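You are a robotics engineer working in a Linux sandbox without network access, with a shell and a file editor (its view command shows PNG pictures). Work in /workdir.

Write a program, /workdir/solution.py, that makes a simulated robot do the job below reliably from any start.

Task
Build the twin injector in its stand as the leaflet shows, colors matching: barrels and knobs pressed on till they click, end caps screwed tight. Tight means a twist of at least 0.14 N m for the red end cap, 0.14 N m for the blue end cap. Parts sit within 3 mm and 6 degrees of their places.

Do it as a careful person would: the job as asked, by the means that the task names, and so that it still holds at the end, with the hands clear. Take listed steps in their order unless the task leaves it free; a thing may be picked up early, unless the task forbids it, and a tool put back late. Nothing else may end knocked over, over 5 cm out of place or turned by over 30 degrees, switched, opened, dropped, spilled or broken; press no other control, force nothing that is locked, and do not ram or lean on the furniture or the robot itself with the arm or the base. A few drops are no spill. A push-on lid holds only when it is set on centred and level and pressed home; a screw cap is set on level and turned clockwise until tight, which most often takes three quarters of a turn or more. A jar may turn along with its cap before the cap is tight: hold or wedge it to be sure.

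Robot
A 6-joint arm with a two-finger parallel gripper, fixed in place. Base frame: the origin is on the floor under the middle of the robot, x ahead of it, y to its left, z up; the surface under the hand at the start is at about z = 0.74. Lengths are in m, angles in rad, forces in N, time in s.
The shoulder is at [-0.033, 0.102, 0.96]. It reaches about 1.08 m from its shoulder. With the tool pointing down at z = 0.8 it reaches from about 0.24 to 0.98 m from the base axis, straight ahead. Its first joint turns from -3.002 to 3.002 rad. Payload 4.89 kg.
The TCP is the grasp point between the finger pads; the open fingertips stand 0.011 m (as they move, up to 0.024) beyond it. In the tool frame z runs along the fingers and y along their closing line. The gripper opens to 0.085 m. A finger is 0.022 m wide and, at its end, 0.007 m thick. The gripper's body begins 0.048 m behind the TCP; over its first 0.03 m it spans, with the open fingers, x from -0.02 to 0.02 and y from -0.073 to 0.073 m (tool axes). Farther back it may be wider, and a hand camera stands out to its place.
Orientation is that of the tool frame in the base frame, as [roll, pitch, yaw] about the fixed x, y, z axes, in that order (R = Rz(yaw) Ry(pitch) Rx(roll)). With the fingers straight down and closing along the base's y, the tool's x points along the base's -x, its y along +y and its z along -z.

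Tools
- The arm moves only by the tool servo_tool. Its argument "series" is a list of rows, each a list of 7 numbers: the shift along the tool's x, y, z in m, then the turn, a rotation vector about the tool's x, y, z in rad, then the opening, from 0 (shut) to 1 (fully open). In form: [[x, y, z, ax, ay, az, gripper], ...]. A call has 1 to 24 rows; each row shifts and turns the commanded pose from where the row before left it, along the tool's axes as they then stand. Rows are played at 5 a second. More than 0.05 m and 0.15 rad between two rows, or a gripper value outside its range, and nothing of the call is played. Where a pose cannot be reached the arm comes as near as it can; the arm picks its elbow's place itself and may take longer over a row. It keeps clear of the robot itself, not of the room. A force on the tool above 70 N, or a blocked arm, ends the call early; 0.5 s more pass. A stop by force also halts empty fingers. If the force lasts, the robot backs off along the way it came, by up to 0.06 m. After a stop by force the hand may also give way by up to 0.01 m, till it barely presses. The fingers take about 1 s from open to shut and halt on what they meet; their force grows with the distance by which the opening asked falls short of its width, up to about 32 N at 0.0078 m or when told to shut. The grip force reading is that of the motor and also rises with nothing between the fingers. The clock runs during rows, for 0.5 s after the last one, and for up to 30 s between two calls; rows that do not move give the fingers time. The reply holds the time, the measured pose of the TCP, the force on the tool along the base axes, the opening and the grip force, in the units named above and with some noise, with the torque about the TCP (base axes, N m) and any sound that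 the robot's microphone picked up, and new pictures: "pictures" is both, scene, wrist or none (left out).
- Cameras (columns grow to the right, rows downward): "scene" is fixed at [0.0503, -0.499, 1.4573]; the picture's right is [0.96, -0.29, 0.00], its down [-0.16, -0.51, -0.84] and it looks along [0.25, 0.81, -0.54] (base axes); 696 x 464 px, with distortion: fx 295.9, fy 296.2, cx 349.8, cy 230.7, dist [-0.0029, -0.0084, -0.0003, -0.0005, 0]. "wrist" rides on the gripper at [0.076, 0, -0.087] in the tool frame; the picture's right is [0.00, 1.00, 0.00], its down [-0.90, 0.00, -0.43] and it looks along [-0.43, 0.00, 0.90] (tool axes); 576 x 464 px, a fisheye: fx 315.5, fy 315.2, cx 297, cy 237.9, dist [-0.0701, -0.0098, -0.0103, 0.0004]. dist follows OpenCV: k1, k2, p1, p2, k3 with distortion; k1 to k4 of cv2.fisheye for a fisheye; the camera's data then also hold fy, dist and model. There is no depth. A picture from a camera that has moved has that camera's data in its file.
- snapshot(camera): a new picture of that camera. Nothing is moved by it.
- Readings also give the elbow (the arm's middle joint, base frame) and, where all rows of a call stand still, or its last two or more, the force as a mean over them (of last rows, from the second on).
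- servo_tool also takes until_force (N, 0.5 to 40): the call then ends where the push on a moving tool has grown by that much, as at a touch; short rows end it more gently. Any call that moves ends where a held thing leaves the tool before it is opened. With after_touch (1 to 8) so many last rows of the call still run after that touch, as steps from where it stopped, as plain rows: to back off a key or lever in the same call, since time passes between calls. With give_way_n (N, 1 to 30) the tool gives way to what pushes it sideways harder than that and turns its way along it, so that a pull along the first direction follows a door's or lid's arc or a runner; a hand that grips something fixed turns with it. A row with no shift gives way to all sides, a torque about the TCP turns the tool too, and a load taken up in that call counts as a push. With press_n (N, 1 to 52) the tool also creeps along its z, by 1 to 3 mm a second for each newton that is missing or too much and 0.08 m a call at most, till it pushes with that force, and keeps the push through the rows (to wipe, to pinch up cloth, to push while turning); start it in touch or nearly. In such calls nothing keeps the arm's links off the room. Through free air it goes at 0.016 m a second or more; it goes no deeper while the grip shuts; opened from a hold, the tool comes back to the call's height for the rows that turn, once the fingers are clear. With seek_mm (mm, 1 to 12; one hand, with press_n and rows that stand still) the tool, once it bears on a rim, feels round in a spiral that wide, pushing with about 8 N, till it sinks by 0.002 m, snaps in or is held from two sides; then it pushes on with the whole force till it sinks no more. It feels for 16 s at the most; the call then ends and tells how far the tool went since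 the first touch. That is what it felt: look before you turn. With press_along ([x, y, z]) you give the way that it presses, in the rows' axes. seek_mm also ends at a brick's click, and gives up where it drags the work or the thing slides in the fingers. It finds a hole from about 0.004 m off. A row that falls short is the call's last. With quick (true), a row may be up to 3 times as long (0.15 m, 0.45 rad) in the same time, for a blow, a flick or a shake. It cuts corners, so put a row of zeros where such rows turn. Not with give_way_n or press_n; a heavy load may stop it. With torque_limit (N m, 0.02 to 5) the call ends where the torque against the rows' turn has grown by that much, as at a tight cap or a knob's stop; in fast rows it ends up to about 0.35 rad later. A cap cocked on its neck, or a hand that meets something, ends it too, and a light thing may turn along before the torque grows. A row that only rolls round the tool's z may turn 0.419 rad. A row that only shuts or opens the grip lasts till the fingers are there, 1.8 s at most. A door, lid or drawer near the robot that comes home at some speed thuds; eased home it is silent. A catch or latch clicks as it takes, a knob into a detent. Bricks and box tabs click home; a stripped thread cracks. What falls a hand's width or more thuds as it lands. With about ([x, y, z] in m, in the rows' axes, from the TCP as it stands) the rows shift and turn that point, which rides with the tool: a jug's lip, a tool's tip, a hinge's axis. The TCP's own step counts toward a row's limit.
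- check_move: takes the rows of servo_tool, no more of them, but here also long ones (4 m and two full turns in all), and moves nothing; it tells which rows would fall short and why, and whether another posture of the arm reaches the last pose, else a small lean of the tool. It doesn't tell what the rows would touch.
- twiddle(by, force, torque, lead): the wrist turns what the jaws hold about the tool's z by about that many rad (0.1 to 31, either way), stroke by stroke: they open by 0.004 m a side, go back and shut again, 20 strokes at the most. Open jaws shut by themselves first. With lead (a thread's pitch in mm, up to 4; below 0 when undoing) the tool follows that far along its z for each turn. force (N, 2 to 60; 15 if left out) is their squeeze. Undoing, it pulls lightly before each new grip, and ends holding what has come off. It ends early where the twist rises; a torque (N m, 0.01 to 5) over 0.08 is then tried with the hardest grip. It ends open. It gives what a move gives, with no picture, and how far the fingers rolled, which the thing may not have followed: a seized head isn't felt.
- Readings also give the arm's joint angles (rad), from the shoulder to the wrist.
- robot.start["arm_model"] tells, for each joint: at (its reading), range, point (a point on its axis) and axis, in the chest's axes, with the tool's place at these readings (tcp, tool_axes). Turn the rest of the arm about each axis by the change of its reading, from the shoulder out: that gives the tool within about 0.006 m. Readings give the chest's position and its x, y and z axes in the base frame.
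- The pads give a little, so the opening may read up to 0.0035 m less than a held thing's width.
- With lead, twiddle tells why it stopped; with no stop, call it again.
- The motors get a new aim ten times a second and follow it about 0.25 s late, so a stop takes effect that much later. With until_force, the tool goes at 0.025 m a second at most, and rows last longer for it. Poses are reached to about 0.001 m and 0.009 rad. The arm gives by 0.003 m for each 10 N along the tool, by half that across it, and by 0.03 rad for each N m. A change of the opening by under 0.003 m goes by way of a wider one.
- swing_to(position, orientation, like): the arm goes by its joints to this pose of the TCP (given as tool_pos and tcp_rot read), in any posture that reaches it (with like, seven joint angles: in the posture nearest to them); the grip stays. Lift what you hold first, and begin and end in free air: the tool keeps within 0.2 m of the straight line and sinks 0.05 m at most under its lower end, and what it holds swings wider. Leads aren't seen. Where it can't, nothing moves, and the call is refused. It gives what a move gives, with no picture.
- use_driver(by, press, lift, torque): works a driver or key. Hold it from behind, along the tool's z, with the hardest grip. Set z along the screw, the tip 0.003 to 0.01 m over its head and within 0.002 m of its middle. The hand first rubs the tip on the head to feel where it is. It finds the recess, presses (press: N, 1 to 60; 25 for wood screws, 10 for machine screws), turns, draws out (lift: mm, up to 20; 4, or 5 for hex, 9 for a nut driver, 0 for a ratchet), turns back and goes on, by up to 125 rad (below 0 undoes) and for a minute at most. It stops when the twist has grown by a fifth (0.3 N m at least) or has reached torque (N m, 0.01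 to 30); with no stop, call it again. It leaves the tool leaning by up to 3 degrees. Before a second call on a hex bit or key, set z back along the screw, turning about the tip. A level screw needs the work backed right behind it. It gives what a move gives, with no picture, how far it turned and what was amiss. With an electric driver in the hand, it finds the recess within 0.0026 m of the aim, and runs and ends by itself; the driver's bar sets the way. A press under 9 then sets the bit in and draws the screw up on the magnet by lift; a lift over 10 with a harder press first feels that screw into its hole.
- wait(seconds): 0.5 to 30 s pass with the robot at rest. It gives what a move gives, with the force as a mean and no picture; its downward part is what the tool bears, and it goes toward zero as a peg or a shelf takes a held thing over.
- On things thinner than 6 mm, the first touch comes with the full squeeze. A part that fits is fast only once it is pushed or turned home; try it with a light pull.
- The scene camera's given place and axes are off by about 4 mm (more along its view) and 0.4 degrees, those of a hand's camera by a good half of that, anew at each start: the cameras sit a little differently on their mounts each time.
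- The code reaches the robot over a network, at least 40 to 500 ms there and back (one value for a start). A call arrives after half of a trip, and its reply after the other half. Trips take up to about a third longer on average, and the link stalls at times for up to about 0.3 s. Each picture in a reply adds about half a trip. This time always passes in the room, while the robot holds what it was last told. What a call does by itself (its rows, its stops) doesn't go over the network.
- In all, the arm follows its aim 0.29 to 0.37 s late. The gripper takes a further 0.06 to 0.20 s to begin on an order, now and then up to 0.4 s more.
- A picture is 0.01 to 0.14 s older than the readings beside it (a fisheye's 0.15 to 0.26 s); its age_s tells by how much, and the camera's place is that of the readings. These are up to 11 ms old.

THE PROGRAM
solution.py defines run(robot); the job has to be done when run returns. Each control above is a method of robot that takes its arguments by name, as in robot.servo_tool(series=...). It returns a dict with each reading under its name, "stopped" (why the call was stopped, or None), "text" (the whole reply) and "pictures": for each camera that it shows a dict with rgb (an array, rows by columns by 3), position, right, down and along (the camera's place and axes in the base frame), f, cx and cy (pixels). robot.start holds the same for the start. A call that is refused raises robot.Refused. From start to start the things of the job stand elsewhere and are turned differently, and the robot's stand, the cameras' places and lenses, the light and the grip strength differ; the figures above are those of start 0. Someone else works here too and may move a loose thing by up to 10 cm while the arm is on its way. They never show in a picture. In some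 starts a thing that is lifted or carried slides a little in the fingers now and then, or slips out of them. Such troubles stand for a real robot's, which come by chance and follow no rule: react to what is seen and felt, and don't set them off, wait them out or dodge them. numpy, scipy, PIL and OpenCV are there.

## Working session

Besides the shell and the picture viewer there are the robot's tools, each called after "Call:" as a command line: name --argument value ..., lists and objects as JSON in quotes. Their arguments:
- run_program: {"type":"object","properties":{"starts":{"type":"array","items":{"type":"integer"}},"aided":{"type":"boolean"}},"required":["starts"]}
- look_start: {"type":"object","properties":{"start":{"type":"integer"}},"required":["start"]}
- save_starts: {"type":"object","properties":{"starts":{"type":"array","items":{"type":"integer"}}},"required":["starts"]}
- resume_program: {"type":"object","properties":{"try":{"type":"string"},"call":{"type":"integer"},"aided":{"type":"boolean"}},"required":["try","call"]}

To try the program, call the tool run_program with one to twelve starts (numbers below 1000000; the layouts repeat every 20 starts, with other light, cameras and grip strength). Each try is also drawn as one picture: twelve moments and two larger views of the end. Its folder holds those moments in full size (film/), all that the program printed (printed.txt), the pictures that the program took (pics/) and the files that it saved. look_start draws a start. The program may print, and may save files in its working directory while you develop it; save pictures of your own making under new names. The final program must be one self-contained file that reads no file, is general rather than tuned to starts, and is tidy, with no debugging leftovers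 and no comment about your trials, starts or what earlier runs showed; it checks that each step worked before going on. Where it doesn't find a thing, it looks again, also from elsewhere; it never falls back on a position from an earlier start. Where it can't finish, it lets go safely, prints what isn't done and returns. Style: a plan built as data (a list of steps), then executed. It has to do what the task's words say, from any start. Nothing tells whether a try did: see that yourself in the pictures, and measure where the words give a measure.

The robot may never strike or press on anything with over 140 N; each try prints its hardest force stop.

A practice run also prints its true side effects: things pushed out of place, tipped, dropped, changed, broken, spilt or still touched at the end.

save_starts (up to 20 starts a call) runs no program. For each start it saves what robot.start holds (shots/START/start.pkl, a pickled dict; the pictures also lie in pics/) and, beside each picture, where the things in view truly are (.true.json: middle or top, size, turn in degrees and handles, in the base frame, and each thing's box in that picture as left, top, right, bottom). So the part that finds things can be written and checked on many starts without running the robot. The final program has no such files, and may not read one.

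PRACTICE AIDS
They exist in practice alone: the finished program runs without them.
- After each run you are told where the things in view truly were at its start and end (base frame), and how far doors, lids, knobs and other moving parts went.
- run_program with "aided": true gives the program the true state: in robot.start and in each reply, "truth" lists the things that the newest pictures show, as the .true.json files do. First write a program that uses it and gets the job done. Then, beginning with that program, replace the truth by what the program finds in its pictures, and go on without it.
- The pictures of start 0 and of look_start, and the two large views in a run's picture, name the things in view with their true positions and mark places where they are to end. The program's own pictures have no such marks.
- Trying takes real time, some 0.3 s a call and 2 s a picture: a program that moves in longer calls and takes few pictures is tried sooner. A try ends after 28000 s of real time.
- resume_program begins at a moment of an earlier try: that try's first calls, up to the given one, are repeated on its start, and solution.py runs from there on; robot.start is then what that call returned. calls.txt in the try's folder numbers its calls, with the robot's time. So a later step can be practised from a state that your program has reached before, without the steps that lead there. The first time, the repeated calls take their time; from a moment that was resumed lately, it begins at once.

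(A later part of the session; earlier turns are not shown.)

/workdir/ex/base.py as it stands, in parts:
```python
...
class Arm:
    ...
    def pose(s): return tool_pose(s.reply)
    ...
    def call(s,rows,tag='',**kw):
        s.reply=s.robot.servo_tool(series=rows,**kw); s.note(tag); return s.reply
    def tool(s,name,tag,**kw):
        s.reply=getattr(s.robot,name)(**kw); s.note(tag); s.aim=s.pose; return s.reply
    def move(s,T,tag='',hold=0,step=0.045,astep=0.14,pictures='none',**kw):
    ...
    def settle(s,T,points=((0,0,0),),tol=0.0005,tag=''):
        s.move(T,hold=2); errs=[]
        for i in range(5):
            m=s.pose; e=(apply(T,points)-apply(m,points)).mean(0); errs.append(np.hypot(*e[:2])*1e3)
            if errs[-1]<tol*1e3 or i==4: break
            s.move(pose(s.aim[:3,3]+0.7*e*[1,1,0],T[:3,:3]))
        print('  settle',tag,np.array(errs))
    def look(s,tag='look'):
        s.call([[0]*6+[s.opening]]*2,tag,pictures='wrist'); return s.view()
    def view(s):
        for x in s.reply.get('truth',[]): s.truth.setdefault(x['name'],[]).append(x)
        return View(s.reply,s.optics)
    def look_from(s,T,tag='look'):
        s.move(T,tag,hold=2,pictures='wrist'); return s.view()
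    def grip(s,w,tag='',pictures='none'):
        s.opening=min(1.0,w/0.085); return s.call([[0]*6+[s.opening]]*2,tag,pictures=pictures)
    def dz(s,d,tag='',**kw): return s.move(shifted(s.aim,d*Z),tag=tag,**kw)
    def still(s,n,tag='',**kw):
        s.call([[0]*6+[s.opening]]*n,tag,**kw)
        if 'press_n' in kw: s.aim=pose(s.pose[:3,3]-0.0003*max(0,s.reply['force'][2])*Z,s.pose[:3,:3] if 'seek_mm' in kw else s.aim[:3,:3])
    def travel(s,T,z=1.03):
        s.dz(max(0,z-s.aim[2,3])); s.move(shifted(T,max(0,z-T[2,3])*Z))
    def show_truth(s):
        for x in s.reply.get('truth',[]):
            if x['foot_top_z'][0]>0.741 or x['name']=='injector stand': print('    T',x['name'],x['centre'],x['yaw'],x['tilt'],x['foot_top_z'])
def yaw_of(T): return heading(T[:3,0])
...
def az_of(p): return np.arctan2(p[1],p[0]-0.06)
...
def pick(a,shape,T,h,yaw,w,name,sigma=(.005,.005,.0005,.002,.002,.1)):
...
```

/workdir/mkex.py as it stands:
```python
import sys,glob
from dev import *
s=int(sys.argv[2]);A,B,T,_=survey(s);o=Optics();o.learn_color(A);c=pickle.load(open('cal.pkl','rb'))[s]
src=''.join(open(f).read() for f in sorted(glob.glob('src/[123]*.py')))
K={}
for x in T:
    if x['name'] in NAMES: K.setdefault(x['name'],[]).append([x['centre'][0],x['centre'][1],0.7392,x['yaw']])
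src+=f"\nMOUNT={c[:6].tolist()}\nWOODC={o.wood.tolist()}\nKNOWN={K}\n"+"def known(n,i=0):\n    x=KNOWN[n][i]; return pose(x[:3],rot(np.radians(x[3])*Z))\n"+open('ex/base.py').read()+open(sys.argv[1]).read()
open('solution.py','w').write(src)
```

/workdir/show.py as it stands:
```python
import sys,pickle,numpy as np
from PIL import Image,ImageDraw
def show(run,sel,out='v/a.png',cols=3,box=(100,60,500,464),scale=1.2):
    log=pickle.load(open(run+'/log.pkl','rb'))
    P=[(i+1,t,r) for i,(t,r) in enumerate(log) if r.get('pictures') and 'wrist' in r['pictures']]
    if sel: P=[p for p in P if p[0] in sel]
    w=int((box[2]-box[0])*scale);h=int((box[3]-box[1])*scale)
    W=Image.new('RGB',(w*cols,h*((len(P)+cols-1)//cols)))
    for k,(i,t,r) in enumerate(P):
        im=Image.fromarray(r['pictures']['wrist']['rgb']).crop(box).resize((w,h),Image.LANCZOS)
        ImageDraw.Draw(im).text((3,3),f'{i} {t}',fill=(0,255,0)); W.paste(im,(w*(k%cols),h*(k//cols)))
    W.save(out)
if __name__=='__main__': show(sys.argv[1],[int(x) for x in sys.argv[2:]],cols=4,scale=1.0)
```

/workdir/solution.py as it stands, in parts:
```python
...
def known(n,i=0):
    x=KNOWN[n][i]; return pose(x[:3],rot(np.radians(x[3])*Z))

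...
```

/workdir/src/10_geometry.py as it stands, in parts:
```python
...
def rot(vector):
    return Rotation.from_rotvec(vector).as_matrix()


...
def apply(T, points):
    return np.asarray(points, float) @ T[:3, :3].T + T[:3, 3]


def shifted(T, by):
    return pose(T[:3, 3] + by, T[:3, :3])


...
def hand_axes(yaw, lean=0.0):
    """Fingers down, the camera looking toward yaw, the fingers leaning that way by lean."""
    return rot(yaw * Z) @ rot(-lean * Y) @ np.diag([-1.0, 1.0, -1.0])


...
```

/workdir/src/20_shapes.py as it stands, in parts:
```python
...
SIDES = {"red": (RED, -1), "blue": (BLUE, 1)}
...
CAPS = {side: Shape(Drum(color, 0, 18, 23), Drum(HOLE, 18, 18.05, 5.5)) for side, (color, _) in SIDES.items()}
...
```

```bash
cd /workdir && cut -c1-150 runs/013_start11/printed.txt | grep -v ' T ' | head -52 | tr -s ' '; tail -2 runs/013_start11/calls.txt; rm -f v/*; python3 show.py runs/013_start11
```

```text
4 plunger over [ 611.9 -145.6 953.1] [ 2. -0.] -15.1 F [0.31, -0.35, -0.46] M [-0.04, -0.01, 0.0] w 0.0404 0.0 
 fit plunger [ 613.43 -146.58 739.28] tilt [-0.39 -0.6 ] yaw -66.97 0.86 289
 settle [1.23 0.55 0.5 0.68 0.68]
11 plunger grip [ 613.9 -146.4 873.7] [ 2. -0.] -15.1 F [0.02, -0.32, -0.15] M [0.0, 0.01, 0.0] w 0.0086 41.9 
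12 plunger lift [ 613.3 -145.7 933.8] [ 2. -0.] -15.1 F [0.06, 0.22, -0.57] M [0.0, 0.0, -0.03] w 0.0086 41.8 
 hand [ 0.41 -0.51 134.42] [ 0.22 0.91 -1000. ] -> [ -0.2 0.48 133.95] [ 15.03 -3.06 -999.88] 0.74 305
15 over barrel [ 630.5 253.7 1076.6] [2. 4.] -55.1 F [0.08, 0.19, -1.3] M [0.0, 0.01, 0.02] w 0.0086 41.6 
 hand now [ 0.35 0.5 133.42] 0.5634397864341736
 settle [0.2]
17 at barrel [ 629.1 254.3 1050.7] [2. 4.] -55.1 F [0.07, -0.35, -1.16] M [0.02, 0.0, 0.0] w 0.0086 41.8 
18 down [ 629.7 254.2 1026.3] [2. 4.] -55.1 F [0.1, -0.7, -0.9] M [-0.01, 0.03, -0.02] w 0.0086 41.8 
19 rest [ 629.7 254.2 1026.4] [2. 4.] -55.1 F [-0.15, -0.12, -1.12] M [0.0, 0.0, -0.01] w 0.0086 42.0 
20 down [ 629.8 254.5 1001.5] [1. 2.] -55.1 F [0.3, -0.5, -1.5] M [-0.03, -0.04, -0.01] w 0.0086 41.8 
21 rest [ 629.8 254.5 1001.2] [1. 2.] -55.1 F [-0.19, -0.14, -0.57] M [-0.02, 0.02, 0.01] w 0.0086 41.5 
22 down [629.6 254.8 976.2] [-0. 4.] -55.1 F [0.2, -0.7, 0.4] M [-0.1, 0.02, 0.0] w 0.0086 42.2 
23 rest [629.6 254.9 976.1] [-2. 3.] -55.1 F [0.24, -0.52, -0.6] M [-0.07, -0.02, -0.03] w 0.0086 42.1 
24 down [629.4 254.8 950.9] [0. 3.] -55.1 F [-0.3, 0.1, -0.5] M [-0.05, -0.01, -0.02] w 0.0086 42.3 
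25 rest [629.4 254.8 950.9] [0. 3.] -55.1 F [-0.11, 0.0, -0.95] M [0.0, 0.03, 0.02] w 0.0086 41.4 
26 down [629.5 255. 947.8] [0. 3.] -55.1 F [0.8, -1.6, -1.0] M [-0.01, 0.0, 0.03] w 0.0086 41.6 stopped in row 3: the force on the tool changed by as
27 rest [629.5 255. 947.8] [2. 3.] -55.1 F [-0.17, -0.18, -0.04] M [-0.01, 0.0, 0.02] w 0.0086 41.7 
28 press [629.6 254.9 947.7] [2. 3.] -55.1 F [-0.3, -0.38, 3.86] M [0.01, 0.06, -0.02] w 0.0086 41.5 
29 open [629.5 254.9 947.8] [2. 3.] -55.1 F [-0.07, 0.26, 0.11] M [0.01, -0.01, 0.01] w 0.0298 0.0 
30 up [ 629.6 254.9 1016.5] [2. 3.] -55.1 F [0.09, -0.59, 0.64] M [-0.04, 0.01, 0.01] w 0.0298 0.1 
34 plunger over [ 839.2 -200.1 951.9] [1. 5.] -14.6 F [0.31, -0.27, -0.8] M [-0.03, 0.01, -0.03] w 0.0408 0.0 
 fit plunger [ 843.36 -198.59 739.28] tilt [-0.19 -0.19] yaw -122.99 0.9 292
 settle [1.08 0.12]
38 plunger grip [ 843.3 -198.8 874. ] [1. 5.] -14.6 F [-0.24, -0.03, -0.08] M [0.02, 0.01, 0.01] w 0.0089 42.0 
39 plunger lift [ 843.8 -198.5 933.6] [1. 5.] -14.6 F [-0.3, -0.2, -0.37] M [0.02, -0.01, 0.03] w 0.0089 41.7 
 hand [ -0.68 0.27 134.71] [ 5.14 -0.64 -999.99] -> [ -1.45 0.42 134.34] [ 18.78 -0.3 -999.82] 0.78 303
42 over barrel [ 673.4 197.2 1078.2] [5. 2.] -55.3 F [0.18, -0.25, -1.25] M [-0.02, 0.02, 0.0] w 0.0089 42.0 
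 hand now [ -0.57 0.34 133.73] 0.7199844717979431
 settle [1.46 0.33]
45 at barrel [ 669.7 196.7 1050.4] [5. 2.] -54.8 F [0.04, 0.17, -0.87] M [0.0, 0.05, 0.03] w 0.0089 41.6 
46 down [ 668.9 196.6 1026. ] [ 1. -1.] -54.8 F [0.9, 0.0, -1.1] M [-0.09, -0.08, 0.03] w 0.0089 42.0 
47 rest [ 669. 196.4 1025.8] [ 3. -0.] -54.8 F [0.65, -0.46, -0.5] M [-0.03, -0.09, 0.0] w 0.0089 41.7 
48 down [ 668.9 195.9 1001. ] [ 5. -1.] -54.8 F [-0.2, 0.5, -0.8] M [0.01, -0.04, 0.0] w 0.0089 41.8 
49 rest [ 668.9 195.9 1001.1] [ 5. -1.] -54.8 F [0.5, 0.03, -1.05] M [-0.02, -0.06, 0.04] w 0.0089 41.8 
50 down [668.9 196.4 975.6] [4. 1.] -54.8 F [-0.1, 0.0, -0.1] M [-0.02, -0.04, -0.06] w 0.0089 42.0 
51 rest [668.9 196.4 975.6] [4. 1.] -54.8 F [0.29, -0.09, -0.78] M [-0.01, -0.03, 0.02] w 0.0089 41.6 
52 down [669.1 196.5 949.7] [5. 2.] -54.8 F [-0.3, 0.4, -0.8] M [-0.04, 0.0, -0.02] w 0.0089 41.3 
53 rest [669.1 196.5 950. ] [5. 2.] -54.8 F [0.16, -0.11, -0.95] M [-0.04, 0.02, 0.04] w 0.0089 41.7 
54 down [668.9 196.4 947.9] [ 5. -1.] -54.8 F [0.7, -0.1, 0.8] M [-0.01, -0.09, 0.0] w 0.0089 41.7 stopped in row 3: the force on the tool changed by 
55 rest [668.9 196.4 947.9] [ 5. -1.] -54.8 F [0.55, 0.1, 0.13] M [0.01, -0.09, 0.0] w 0.0089 41.7 
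56 press [669.1 196.4 947.8] [5. 2.] -54.8 F [0.2, -0.22, 3.71] M [-0.01, 0.02, -0.01] w 0.0089 42.1 
57 open [669.1 196.4 947.8] [5. 2.] -54.8 F [-0.03, 0.05, 0.22] M [-0.02, -0.03, 0.0] w 0.0296 0.1 
58 up [ 668.9 196.4 1016.1] [5. 2.] -54.8 F [-0.24, -0.13, 0.64] M [0.01, -0.02, -0.01] w 0.0296 0.0 
59 rods [ 626.9 251.6 1046.6] [-111. -101.] -48.2 F [0.0, 0.49, 0.08] M [0.02, -0.01, -0.01] w 0.0296 0.1 
60 rods [ 616.7 213.1 1046.8] [ 54. -140.] 20.9 F [0.03, 0.28, -0.08] M [0.0, 0.02, 0.01] w 0.0296 0.0 
61 rods [ 649. 190.9 1046.4] [150. -2.] 89.4 F [-0.02, 0.07, 0.07] M [0.02, 0.0, -0.03] w 0.0296 0.1 
142 275.5 s servo_tool
143 278.7 s servo_tool
```

View /workdir/v/a.png

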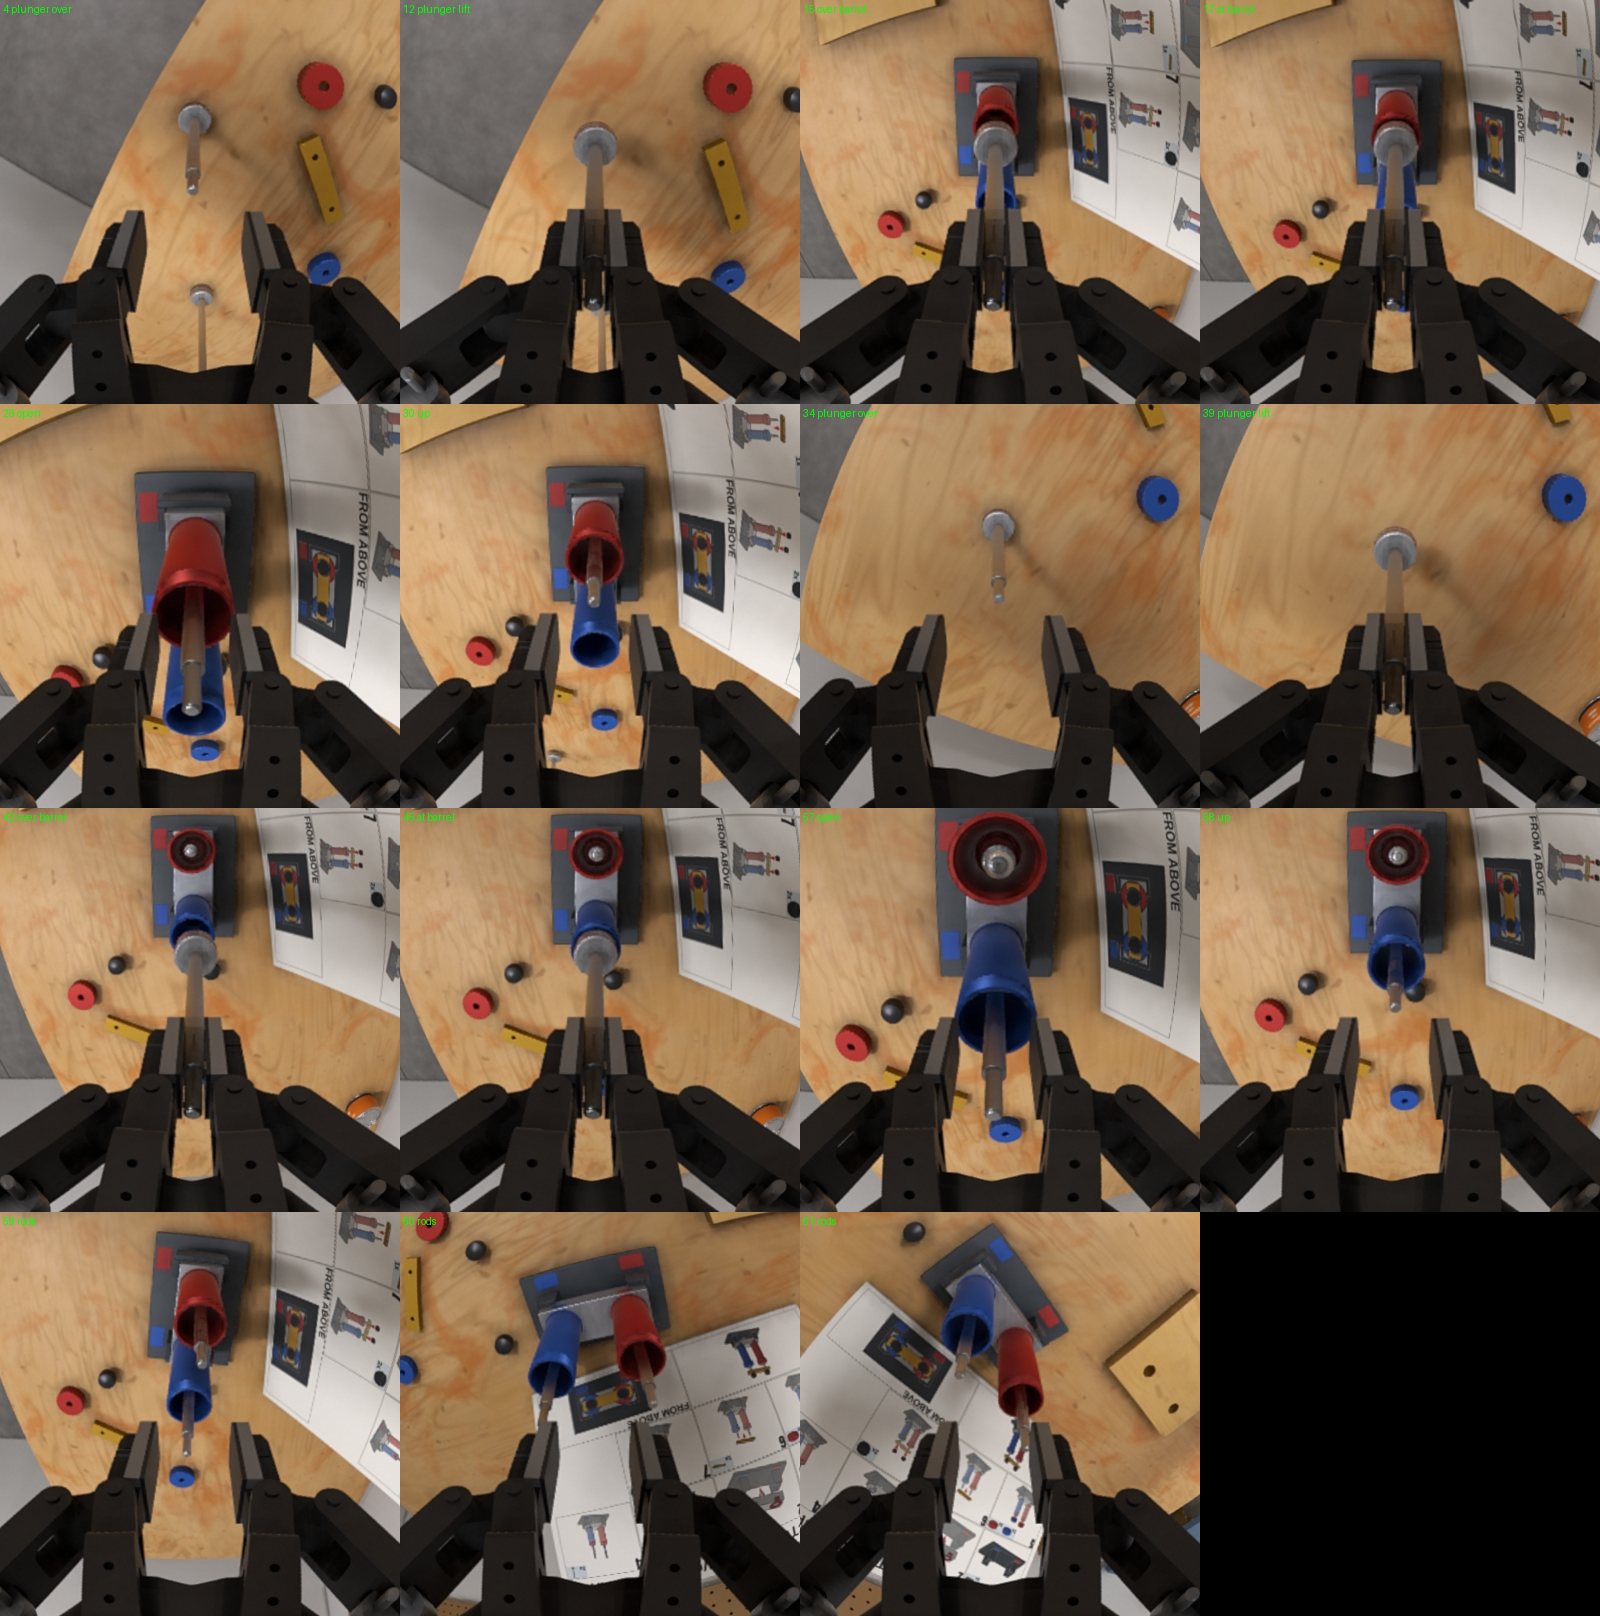

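```bash
cd /workdir && cat > ex/m3.py <<'EOF'
B=pose([0.6498,0.2255,0.7592],rot(np.radians(-54.73)*Z))
def go(a,robot):
    az=az_of(B[:3,3])
    for i,(side,(col,s)) in enumerate(SIDES.items()):
        P=known(side+' end cap')
        a.dz(max(0,1.05-a.aim[2,3]))
        H,H2=pick(a,CAPS[side],P,0.027,az_of(P[:3,3]),0.07,side+' cap')
        mouth=apply(B,[s*0.036,0,0.034+0.119])
        R=hand_axes(az+2.0); goal=pose(mouth-R@H2[:3,3],R)
        a.travel(shifted(goal,0.08*Z),1.04); v=a.look_from(shifted(goal,0.075*Z),'over rod')
        a.settle(shifted(goal,0.061*Z),[H2[:3,3]]); a.look('at rod')
        a.dz(-0.045,'down',until_force=3,step=0.005); a.still(3,'rest')
        a.settle(shifted(goal,0.005*Z),[H2[:3,3]])
        a.dz(-0.024,'down',until_force=3,step=0.003); a.still(3,'rest')
        a.still(8,'press',press_n=5,pictures='wrist'); a.view(); a.show_truth()
        if i==0:
            for k in range(10):
                a.call([[0,0,0,0,0,0.1,0]]*4+[[0]*7]*2,'turn',press_n=5,torque_limit=0.25)
                if a.reply['stopped']: break
            a.aim=a.pose
            a.look(); a.show_truth()
            if not a.reply['stopped']:
              for k in range(2): a.tool('twiddle','twiddle',by=6.0,force=30,torque=0.22,lead=3); print(a.reply['text'][:600])
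        else:
            a.tool('twiddle','twiddle',by=12.0,force=30,torque=0.22,lead=3); print(a.reply['text'][:600])
        a.grip(0.056,'open',pictures='wrist');a.view(); a.show_truth(); a.dz(0.09,'up',hold=2,pictures='wrist'); a.view()
EOF
sed -i "s/if x\['foot_top_z'\]\[0\]>0.741 or x\['name'\]=='injector stand':/if x['foot_top_z'][0]>0.741 and x['name'] not in ('plunger','blending block'):/" ex/base.py
python3 mkex.py ex/m3.py 11
```

```text
(no output)
```

Call:
resume_program --try "runs/013_start11" --call 140 --aided true

```text
start 11: the program ran to its end; ended at 479 s after 62 calls; force stops 0; side effects: none; picture: runs/014_start11/film.png
truly, at the start (base frame, m): injector stand middle [0.649, 0.225, 0.766], turned -55.0 degrees; blending block middle [0.44, 0.102, 0.764], turned 156.0 degrees; plunger middle [0.613, -0.147, 0.817], turned -67.0 degrees; plunger middle [0.842, -0.199, 0.817], turned -123.0 degrees; gold yoke middle [0.716, -0.028, 0.746], turned -167.0 degrees; red barrel middle [0.514, 0.359, 0.799], turned 30.0 degrees; red end cap middle [0.607, -0.018, 0.749], turned -130.0 degrees; push-on knob middle [0.63, 0.06, 0.752], turned -67.0 degrees; blue barrel middle [0.483, 0.196, 0.799], turned 130.0 degrees; blue end cap middle [0.848, -0.031, 0.749], turned 44.0 degrees; push-on knob middle [0.745, 0.13, 0.752], turned -135.0 degrees
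truly, at the end (base frame, m): injector stand middle [0.649, 0.225, 0.766], turned -55.0 degrees; blending block middle [0.65, 0.225, 0.784], turned -55.0 degrees; plunger middle [0.629, 0.255, 0.892], turned -107.0 degrees; plunger middle [0.671, 0.196, 0.892], turned -163.0 degrees; gold yoke middle [0.716, -0.028, 0.746], turned -167.0 degrees; red barrel middle [0.629, 0.255, 0.854], turned -64.0 degrees; red end cap middle [0.629, 0.255, 0.911], turned 171.0 degrees; push-on knob middle [0.63, 0.06, 0.752], turned -67.0 degrees; blue barrel middle [0.671, 0.196, 0.854], turned 48.0 degrees; blue end cap middle [0.671, 0.195, 0.912], turned -145.0 degrees; push-on knob middle [0.745, 0.13, 0.752], turned -135.0 degrees; leaflet middle [0.74, 0.406, 0.873], turned -46.0 degrees; barrel board middle [0.361, 0.318, 0.751], turned -45.0 degrees
1.3  
47 blue cap lift [846.3 -30.1 826.5] [ 4. -2.] -2.1 F [-0.48, -0.02, 0.15] M [0.0, -0.03, 0.01] w 0.0465 40.6  
  hand [-0.07  0.32 26.64] [  -2.03    3.6  -999.99] -> [-1.5   0.45 28.01] [ -11.53    3.48 -999.93] 0.6 149
50 over rod [ 671.4  194.4 1014.7] [ 0. -5.] 135.5 F [0.45, 0.0, -0.98] M [-0.01, 0.01, 0.02] w 0.0465 40.5  
  settle  [0.72 0.49]
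53 at rod [ 672.2  195.7 1000.8] [ 0. -5.] 135.5 F [0.15, 0.11, -0.55] M [0.0, -0.02, -0.01] w 0.0465 41.4  
54 down [671.5 195.3 955.6] [ 0. -5.] 135.5 F [-1.3, 0.3, 0.2] M [-0.02, 0.02, 0.0] w 0.0465 40.9  
55 rest [671.5 195.3 955.8] [ 0. -5.] 135.5 F [0.04, 0.1, -0.36] M [0.04, -0.01, 0.0] w 0.0465 41.2  
  settle  [0.2]
57 down [671.3 195.5 937.1] [ 0. -5.] 135.5 F [-0.3, 0.0, -0.3] M [0.0, 0.02, 0.0] w 0.0465 40.4 stopped in row 5: the force on the tool changed by as much as was aske {'stopped in row 5': "the force on the tool changed by as much as was asked; the commanded pose now lies on the row's line, as far along as the tool got"}
58 rest [671.3 195.5 937.3] [ 0. -5.] 135.5 F [-0.3, -0.01, -0.69] M [0.01, 0.0, 0.01] w 0.0465 40.7  
59 press [671.7 195.6 931.1] [-3. -1.] 135.5 F [-2.19, -0.7, 3.0] M [-0.12, 0.19, 0.02] w 0.0465 40.3  
    T red barrel [0.629, 0.255, 0.854] -64.0 0 [0.794, 0.913]
    T red end cap [0.629, 0.255, 0.911] 171.0 0 [0.901, 0.92]
    T blue barrel [0.671, 0.196, 0.854] 49.0 0 [0.794, 0.913]
    T blue end cap [0.671, 0.196, 0.914] -178.0 0 [0.905, 0.923]
60 twiddle [670.9 195.5 928.9] [-10.  -5.] -11.7 F [0.05, 0.08, 0.04] M [0.0, 0.04, -0.01] w 0.0694 0.0  {'fingers rolled': 12.008, 'strokes': 5}
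time_s: 475.8
tool_pos: [0.6709, 0.1955, 0.9289]
tcp_rot: [-3.133, 0.007, 2.938]
force: [-0.7, -0.5, -0.2]
mean force: [0.05, 0.08, 0.04]
moment: [0.0, 0.04, -0.01]
width: 0.0694
grip_force: 0.0
joint angles: [0.103, 0.429, 0.0, 1.607, 2.039, 1.581, 0.307]
elbow: [0.2338, 0.0265, 1.348]
chest position: [-0.0002, 0.0001, 0.96]
chest axes: [[1.0, 0.0, 0.0], [0.0, 1.0, 0.0], [0.0, 0.0, 1.0]]
fingers rolled: 12.008
strokes: 5
61 open [670.9 195.5 928.9] [-10.  -5.] -11.7 F [0.02, 0.07, -0.1] M [0.01, -0.01, -0.01] w 0.0562 0.0  
    T red barrel [0.629, 0.255, 0.854] -64.0 0 [0.794, 0.913]
    T red end cap [0.629, 0.255, 0.911] 171.0 0 [0.901, 0.92]
    T blue barrel [0.671, 0.196, 0.854] 48.0 0 [0.794, 0.913]
    T blue end cap [0.671, 0.195, 0.912] -145.0 0 [0.902, 0.921]
62 up [ 670.3  196.5 1018.5] [-10.  -5.] -11.7 F [-0.6, 0.09, 0.34] M [0.01, -0.02, 0.0] w 0.0562 0.2
```

```bash
cd /workdir && cut -c1-190 runs/014_start11/printed.txt | grep -v 'T .*barrel' | head -66 | grep -v -e ^tool_pos -e ^tcp_rot -e ^chest -e ^elbow -e ^force -e ^mean -e ^moment -e ^width -e ^grip -e ^joint| tr -s ' '; rm -f v/*; python3 show.py runs/014_start11
```

```text
4 red cap over [606.9 -18. 824.4] [ 8. -0.] -2.0 F [0.4, -0.27, -0.44] M [-0.04, -0.01, 0.0] w 0.0696 0.0 
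 fit red cap [607.56 -17.84 739. ] tilt [ 0.03 -0.02] yaw -130.00 0.84 153
 settle [0.17]
7 red cap grip [607.5 -18. 765.6] [-2. -1.] -2.0 F [0.12, -0.11, 0.1] M [-0.03, 0.02, -0.04] w 0.0466 41.0 
8 red cap lift [607.2 -17.9 826.4] [-2. -1.] -2.0 F [-0.39, -0.19, 0.1] M [0.0, 0.0, -0.01] w 0.0466 40.6 
 hand [-0.03 0.21 26.6 ] [ -1.03 -1.61 -1000. ] -> [-0.73 0.49 28.35] [ -13.11 -1.88 -999.91] 0.81 151
11 over rod [ 629.6 254. 1015.9] [ 7. -4.] 135.2 F [0.17, 0.1, -0.59] M [-0.02, 0.0, -0.01] w 0.0466 40.8 
 settle [0.73 0.44]
14 at rod [ 629.8 254.1 1002.3] [ 7. -4.] 135.2 F [0.13, -0.1, -0.26] M [-0.01, 0.02, 0.0] w 0.0466 40.9 
15 down [629.7 254.1 956.3] [ 7. -4.] 135.2 F [0.8, 0.1, -0.6] M [0.01, 0.05, 0.02] w 0.0466 40.1 
16 rest [629.6 254.1 956.4] [ 7. -4.] 135.2 F [-0.14, 0.14, -0.73] M [-0.03, 0.02, 0.0] w 0.0466 40.9 
 settle [0.37]
18 down [629.1 254.2 936.8] [ 5. -3.] 135.2 F [-1.2, 0.1, -1.3] M [-0.01, 0.03, 0.0] w 0.0466 40.8 stopped in row 5: the force on the tool changed by as much as was aske {'stopped in row 5':
19 rest [630.1 254.7 937.9] [ 7. -4.] 135.2 F [-0.74, 0.16, -0.07] M [-0.01, -0.01, -0.03] w 0.0466 41.1 
20 press [629.8 254.5 931.3] [-3. 3.] 135.2 F [-1.78, 0.12, 1.59] M [-0.06, 0.11, 0.01] w 0.0466 40.2 
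 T red end cap [0.63, 0.254, 0.914] 7.0 1 [0.905, 0.924]
21 turn [629.7 254.5 931.2] [-3. 5.] 112.4 F [-2.11, -0.03, 4.72] M [-0.08, 0.11, 0.0] w 0.0466 41.4 
22 turn [629.6 254.6 931. ] [-5. 4.] 89.6 F [-3.12, 0.02, 4.76] M [-0.04, 0.18, 0.05] w 0.0466 40.5 
23 turn [629.6 254.7 930.9] [-0. 2.] 66.7 F [-3.26, -0.74, 5.03] M [-0.02, 0.29, 0.03] w 0.0466 40.7 
24 turn [629.6 254.6 930.8] [-3. 2.] 43.7 F [-1.38, -0.04, 4.05] M [-0.02, 0.09, 0.03] w 0.0466 41.0 
25 turn [629.8 254.7 930.6] [-2. 4.] 20.9 F [-1.25, 0.03, 4.19] M [-0.02, 0.09, 0.03] w 0.0466 41.0 
26 turn [629.8 254.5 930.5] [-2. 2.] -2.2 F [-1.66, 0.31, 4.44] M [-0.03, 0.07, 0.08] w 0.0466 40.0 
27 turn [629.8 254.4 930.4] [-3. 2.] -24.9 F [-1.64, 0.09, 4.43] M [-0.02, 0.08, 0.05] w 0.0466 41.2 
28 turn [629.7 254.4 930.3] [-5. 2.] -47.8 F [-3.9, -0.7, 4.64] M [-0.09, 0.27, 0.03] w 0.0466 40.6 
29 turn [629.7 254.4 930.2] [-5. 4.] -70.9 F [-3.64, -0.81, 4.34] M [-0.1, 0.31, 0.03] w 0.0466 41.2 
30 turn [629.6 254.4 930.1] [-3. 7.] -93.7 F [-3.62, -1.07, 4.31] M [-0.12, 0.33, 0.03] w 0.0466 41.3 
31 look [629.6 254.4 930.1] [-3. 7.] -93.8 F [-3.48, -0.9, 5.02] M [-0.11, 0.27, 0.04] w 0.0466 40.4 
 T red end cap [0.629, 0.255, 0.913] 138.0 0 [0.904, 0.923]
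32 twiddle [630.5 254.9 929.9] [-10. 11.] -77.3 F [-0.52, -0.14, -0.1] M [0.02, 0.03, 0.02] w 0.0684 0.1 {'fingers rolled': 6.004, 'strokes': 3}
time_s: 356.4
fingers rolled: 6.004
strokes: 3
33 twiddle [629.6 254.7 929.2] [-15. 17.] -61.1 F [0.2, -0.12, -0.13] M [-0.02, -0.04, 0.0] w 0.0684 0.0 {'fingers rolled': 6.004, 'strokes': 3}
time_s: 387.1
fingers rolled: 6.004
strokes: 3
34 open [629.6 254.7 929.2] [-15. 17.] -61.1 F [0.17, 0.01, -0.02] M [0.0, 0.0, 0.01] w 0.0562 0.1 
 T red end cap [0.629, 0.255, 0.911] 170.0 0 [0.901, 0.92]
35 up [ 629.5 253.7 1018.5] [-15. 17.] -61.1 F [-0.06, -0.1, 0.43] M [-0.04, 0.01, 0.02] w 0.0562 0.0 
39 blue cap over [848.8 -30.5 826.2] [ 4. -2.] -2.2 F [0.2, -0.07, -0.46] M [0.02, -0.01, 0.0] w 0.0705 0.1 
 fit blue cap [847.64 -30.39 739.16] tilt [0.03 0. ] yaw 44.00 0.63 147
 settle [0.88 0.86 0.57 0.96 0.53]
46 blue cap grip [847.5 -30.8 765.8] [ 4. -2.] -2.1 F [-0.04, -0.13, -0.13] M [0.05, -0.03, 0.0] w 0.0465 41.3 
47 blue cap lift [846.3 -30.1 826.5] [ 4. -2.] -2.1 F [-0.48, -0.02, 0.15] M [0.0, -0.03, 0.01] w 0.0465 40.6 
```

View /workdir/v/a.png

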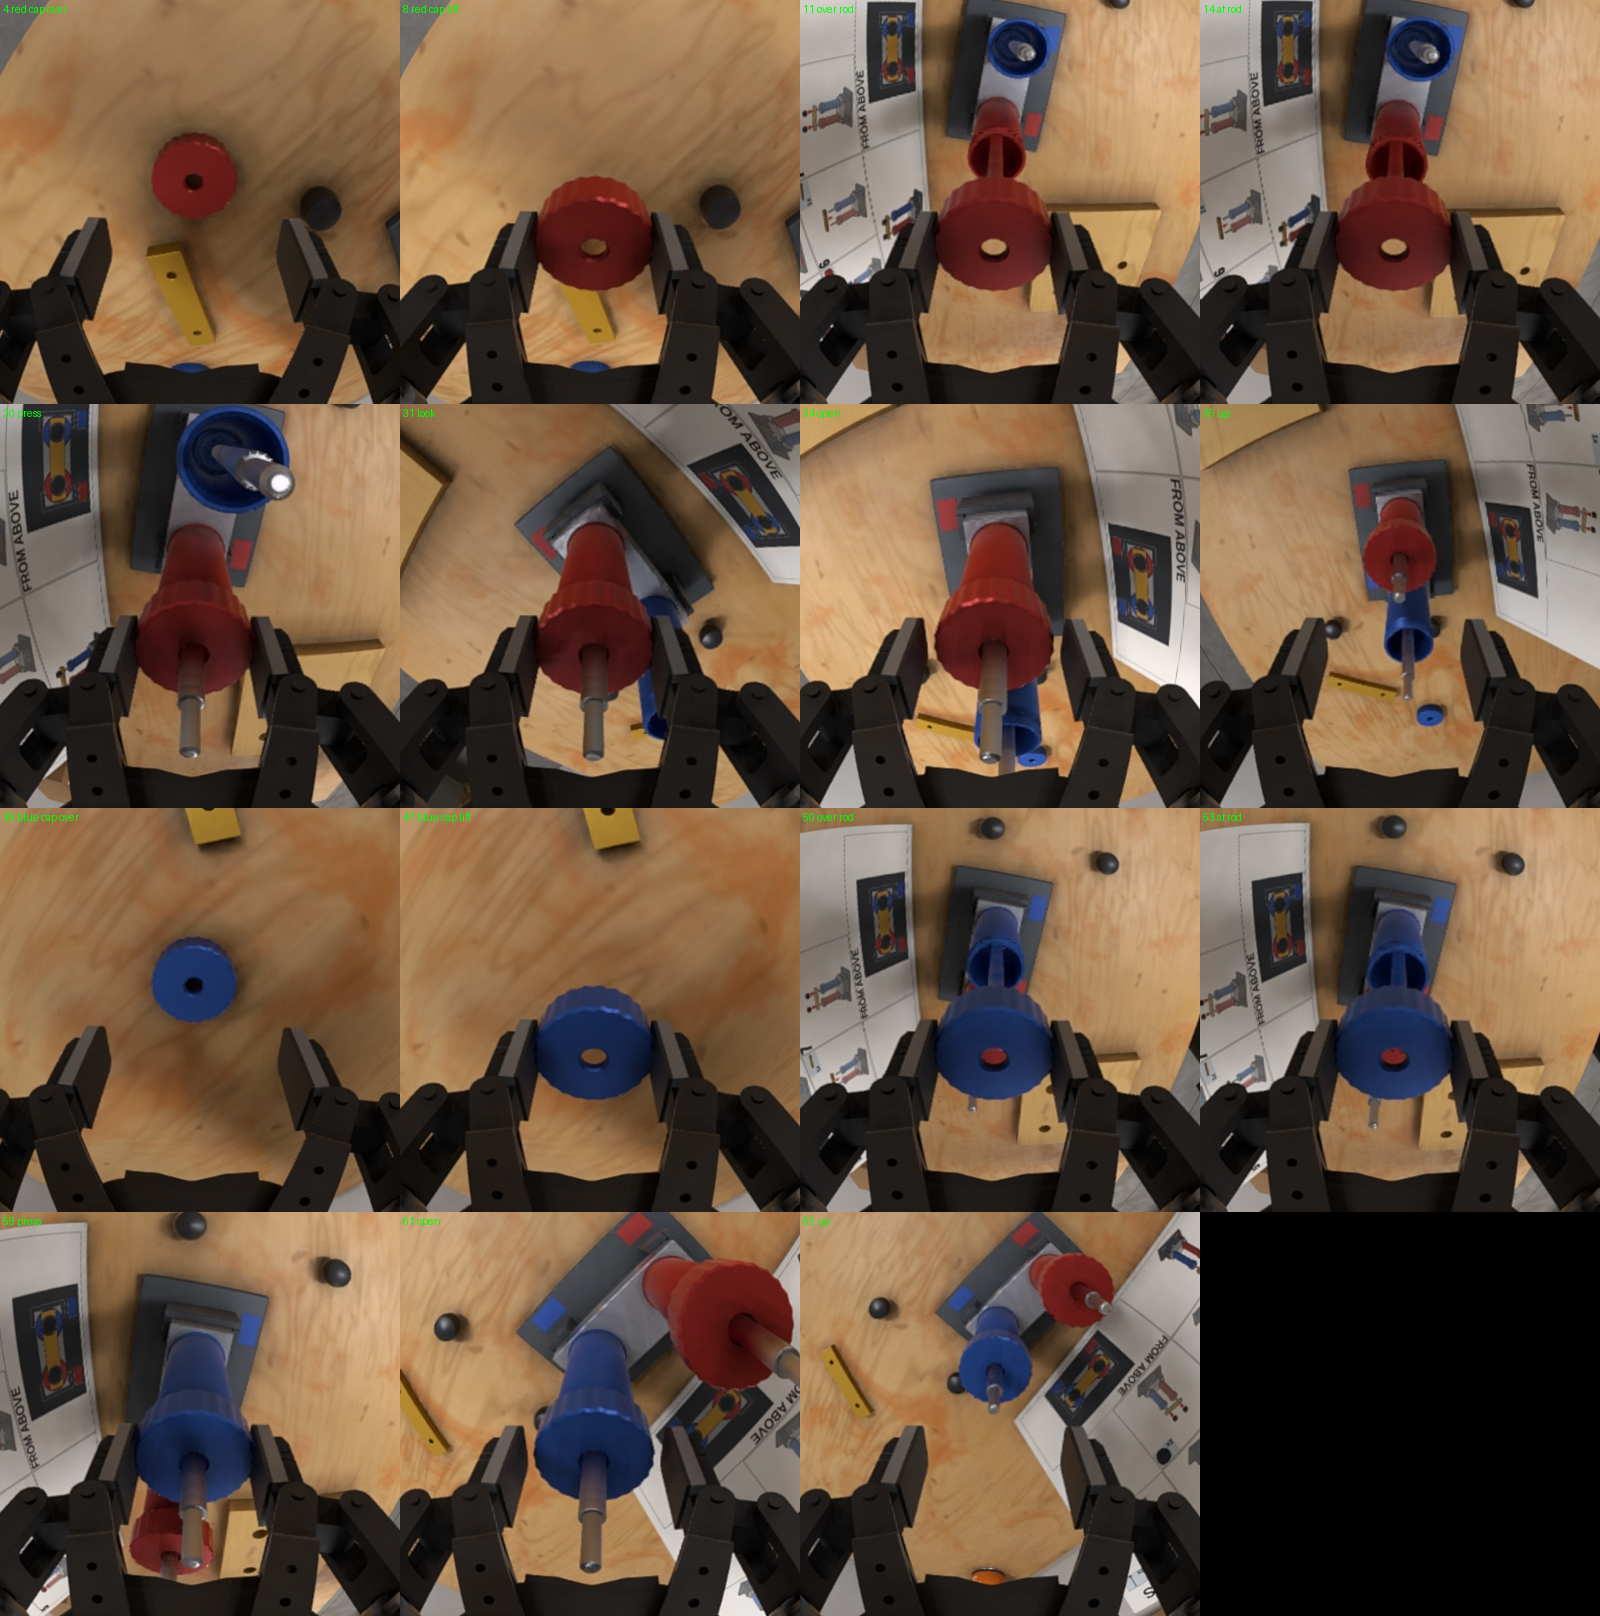

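```bash
cd /workdir && cat > ex/m4.py <<'EOF'
B=pose([0.6502,0.2254,0.7592],rot(np.radians(-54.73)*Z))
def go(a,robot):
    az=az_of(B[:3,3])
    for i,(side,(col,s)) in enumerate(SIDES.items()):
        mouth=apply(B,[s*0.036,0,0.034+0.119])
        a.opening=0.056/0.085
        a.move(pose([*mouth[:2],1.02],hand_axes(az)))
        G=pose([*mouth[:2],0.928],hand_axes(az+2.6))
        a.move(shifted(G,0.09*Z)); a.settle(G); tight=False
        for stroke in range(5):
            a.grip(0,'grip'); turned_=0
            for k in range(5):
                a.call([[0,0,0,0,0,0.2 if i==0 else 0.1,0]]*(5 if i==0 else 10),'turn',press_n=4,torque_limit=0.10)
                if a.reply['stopped']: tight=True; break
            if tight:
                for k in range(12):
                    a.call([[0,0,0,0,0,0.02,0]]+[[0]*7]*3,'tighten')
                    if abs(a.reply['moment'][2])>0.3: break
                a.aim=a.pose; a.look(); a.show_truth(); a.grip(0.056,'open'); break
            z=a.pose[2,3]
            a.grip(0.056,'open')
            a.call([[0,0,0,0,0,-5/13,a.opening]]*13,'back'); a.aim=a.pose; a.settle(pose([*mouth[:2],z],G[:3,:3]))
        a.aim=a.pose; a.dz(0.09,'up',hold=2,pictures='wrist'); a.view(); a.show_truth()
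EOF
python3 mkex.py ex/m4.py 11; tail -1 runs/014_start11/calls.txt
```

```text
202 479.1 s servo_tool
```

Call:
resume_program --try "runs/014_start11" --call 202 --aided true

```text
start 11: the program ran to its end; ended at 605 s after 65 calls; force stops 0; side effects: none; picture: runs/015_start11/film.png
truly, at the start (base frame, m): injector stand middle [0.649, 0.225, 0.766], turned -55.0 degrees; blending block middle [0.44, 0.102, 0.764], turned 156.0 degrees; plunger middle [0.613, -0.147, 0.817], turned -67.0 degrees; plunger middle [0.842, -0.199, 0.817], turned -123.0 degrees; gold yoke middle [0.716, -0.028, 0.746], turned -167.0 degrees; red barrel middle [0.514, 0.359, 0.799], turned 30.0 degrees; red end cap middle [0.607, -0.018, 0.749], turned -130.0 degrees; push-on knob middle [0.63, 0.06, 0.752], turned -67.0 degrees; blue barrel middle [0.483, 0.196, 0.799], turned 130.0 degrees; blue end cap middle [0.848, -0.031, 0.749], turned 44.0 degrees; push-on knob middle [0.745, 0.13, 0.752], turned -135.0 degrees
truly, at the end (base frame, m): injector stand middle [0.649, 0.225, 0.766], turned -55.0 degrees; blending block middle [0.65, 0.225, 0.784], turned -55.0 degrees; plunger middle [0.629, 0.255, 0.891], turned -119.0 degrees; plunger middle [0.67, 0.196, 0.892], turned -174.0 degrees; gold yoke middle [0.716, -0.028, 0.746], turned -167.0 degrees; red barrel middle [0.629, 0.255, 0.853], turned -76.0 degrees; red end cap middle [0.629, 0.255, 0.91], turned 5.0 degrees; push-on knob middle [0.63, 0.06, 0.752], turned -67.0 degrees; blue barrel middle [0.67, 0.196, 0.854], turned 37.0 degrees; blue end cap middle [0.671, 0.196, 0.91], turned -17.0 degrees; push-on knob middle [0.745, 0.13, 0.752], turned -135.0 degrees; leaflet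 middle [0.74, 0.406, 0.873], turned -46.0 degrees; barrel board middle [0.361, 0.318, 0.751], turned -45.0 degrees
0.02] w 0.0557 0.0  
  settle  [0.41]
49 grip [671.4 195.8 926.4] [-1.  0.] 169.8 F [0.17, -0.16, 0.14] M [-0.02, 0.0, 0.02] w 0.0469 40.5  
50 turn [671.4 195.6 926.3] [-1.  0.] 162.9 F [-0.4, -0.3, 0.6] M [0.02, 0.0, -0.13] w 0.0469 40.8 stopped in row 3: the torque grew by the amount asked; the commanded p {'stopped in row 3': 'the torque grew by the amount asked; the commanded pose is now the measured one'}
51 tighten [671.3 195.6 926.3] [-1.  0.] 162.2 F [0.19, -0.4, 0.01] M [0.02, 0.03, 0.13] w 0.0469 40.3  
52 tighten [671.3 195.6 926.3] [-0.  0.] 160.8 F [-0.14, -0.09, 0.09] M [-0.02, 0.0, 0.11] w 0.0469 40.8  
53 tighten [671.3 195.5 926.3] [ 1. -0.] 160.0 F [0.1, -0.2, 0.05] M [0.02, 0.0, 0.11] w 0.0469 40.7  
54 tighten [671.3 195.5 926.3] [-0.  0.] 158.6 F [0.07, -0.35, -0.06] M [0.02, 0.04, 0.11] w 0.0469 40.6  
55 tighten [671.3 195.5 926.3] [ 0. -0.] 157.5 F [-0.27, -0.71, 0.13] M [0.01, 0.0, 0.1] w 0.0469 40.1  
56 tighten [671.4 195.2 926.2] [ 0. -0.] 156.3 F [-0.04, -0.19, -0.17] M [-0.01, 0.02, 0.11] w 0.0469 40.1  
57 tighten [671.4 195.2 926.2] [ 0. -0.] 155.2 F [0.03, -0.3, 0.02] M [-0.03, 0.03, 0.15] w 0.0469 40.4  
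58 tighten [671.4 195.2 926.2] [ 0. -0.] 154.1 F [-0.2, -0.65, -0.01] M [-0.01, 0.0, 0.11] w 0.0469 40.5  
59 tighten [671.6 195.3 926.2] [-1.  3.] 152.9 F [-1.17, -0.75, 0.18] M [-0.05, 0.05, 0.1] w 0.0469 40.5  
60 tighten [671.6 195.3 926.2] [-0.  3.] 152.0 F [-0.24, -0.04, -0.01] M [-0.04, -0.01, 0.13] w 0.0469 40.8  
61 tighten [671.8 195.4 926.3] [-2.  4.] 150.6 F [-0.92, -0.11, 0.09] M [-0.01, 0.04, 0.11] w 0.0469 40.3  
62 tighten [671.8 195.4 926.3] [-2.  4.] 149.4 F [-0.53, -0.11, -0.09] M [0.02, 0.01, 0.09] w 0.0469 40.4  
63 look [671.8 195.4 926.3] [-2.  4.] 149.4 F [-0.22, 0.01, -0.04] M [0.02, 0.01, 0.09] w 0.0469 40.3  
    T red barrel [0.629, 0.255, 0.853] -76.0 0 [0.794, 0.913]
    T red end cap [0.629, 0.255, 0.91] 5.0 0 [0.901, 0.919]
    T blue barrel [0.67, 0.196, 0.854] 37.0 0 [0.794, 0.913]
    T blue end cap [0.671, 0.196, 0.91] -18.0 0 [0.901, 0.919]
64 open [671.8 195.4 926.3] [-2.  4.] 149.4 F [0.17, 0.16, -0.09] M [0.02, -0.01, -0.01] w 0.0559 0.1  
65 up [ 670.7  195.7 1015.3] [-2.  4.] 149.4 F [-0.28, 0.01, 0.65] M [0.05, 0.04, 0.02] w 0.0559 0.1  
    T red barrel [0.629, 0.255, 0.853] -76.0 0 [0.794, 0.913]
    T red end cap [0.629, 0.255, 0.91] 5.0 0 [0.901, 0.919]
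    T blue barrel [0.67, 0.196, 0.854] 37.0 0 [0.794, 0.913]
    T blue end cap [0.671, 0.196, 0.91] -17.0 0 [0.901, 0.919]
```

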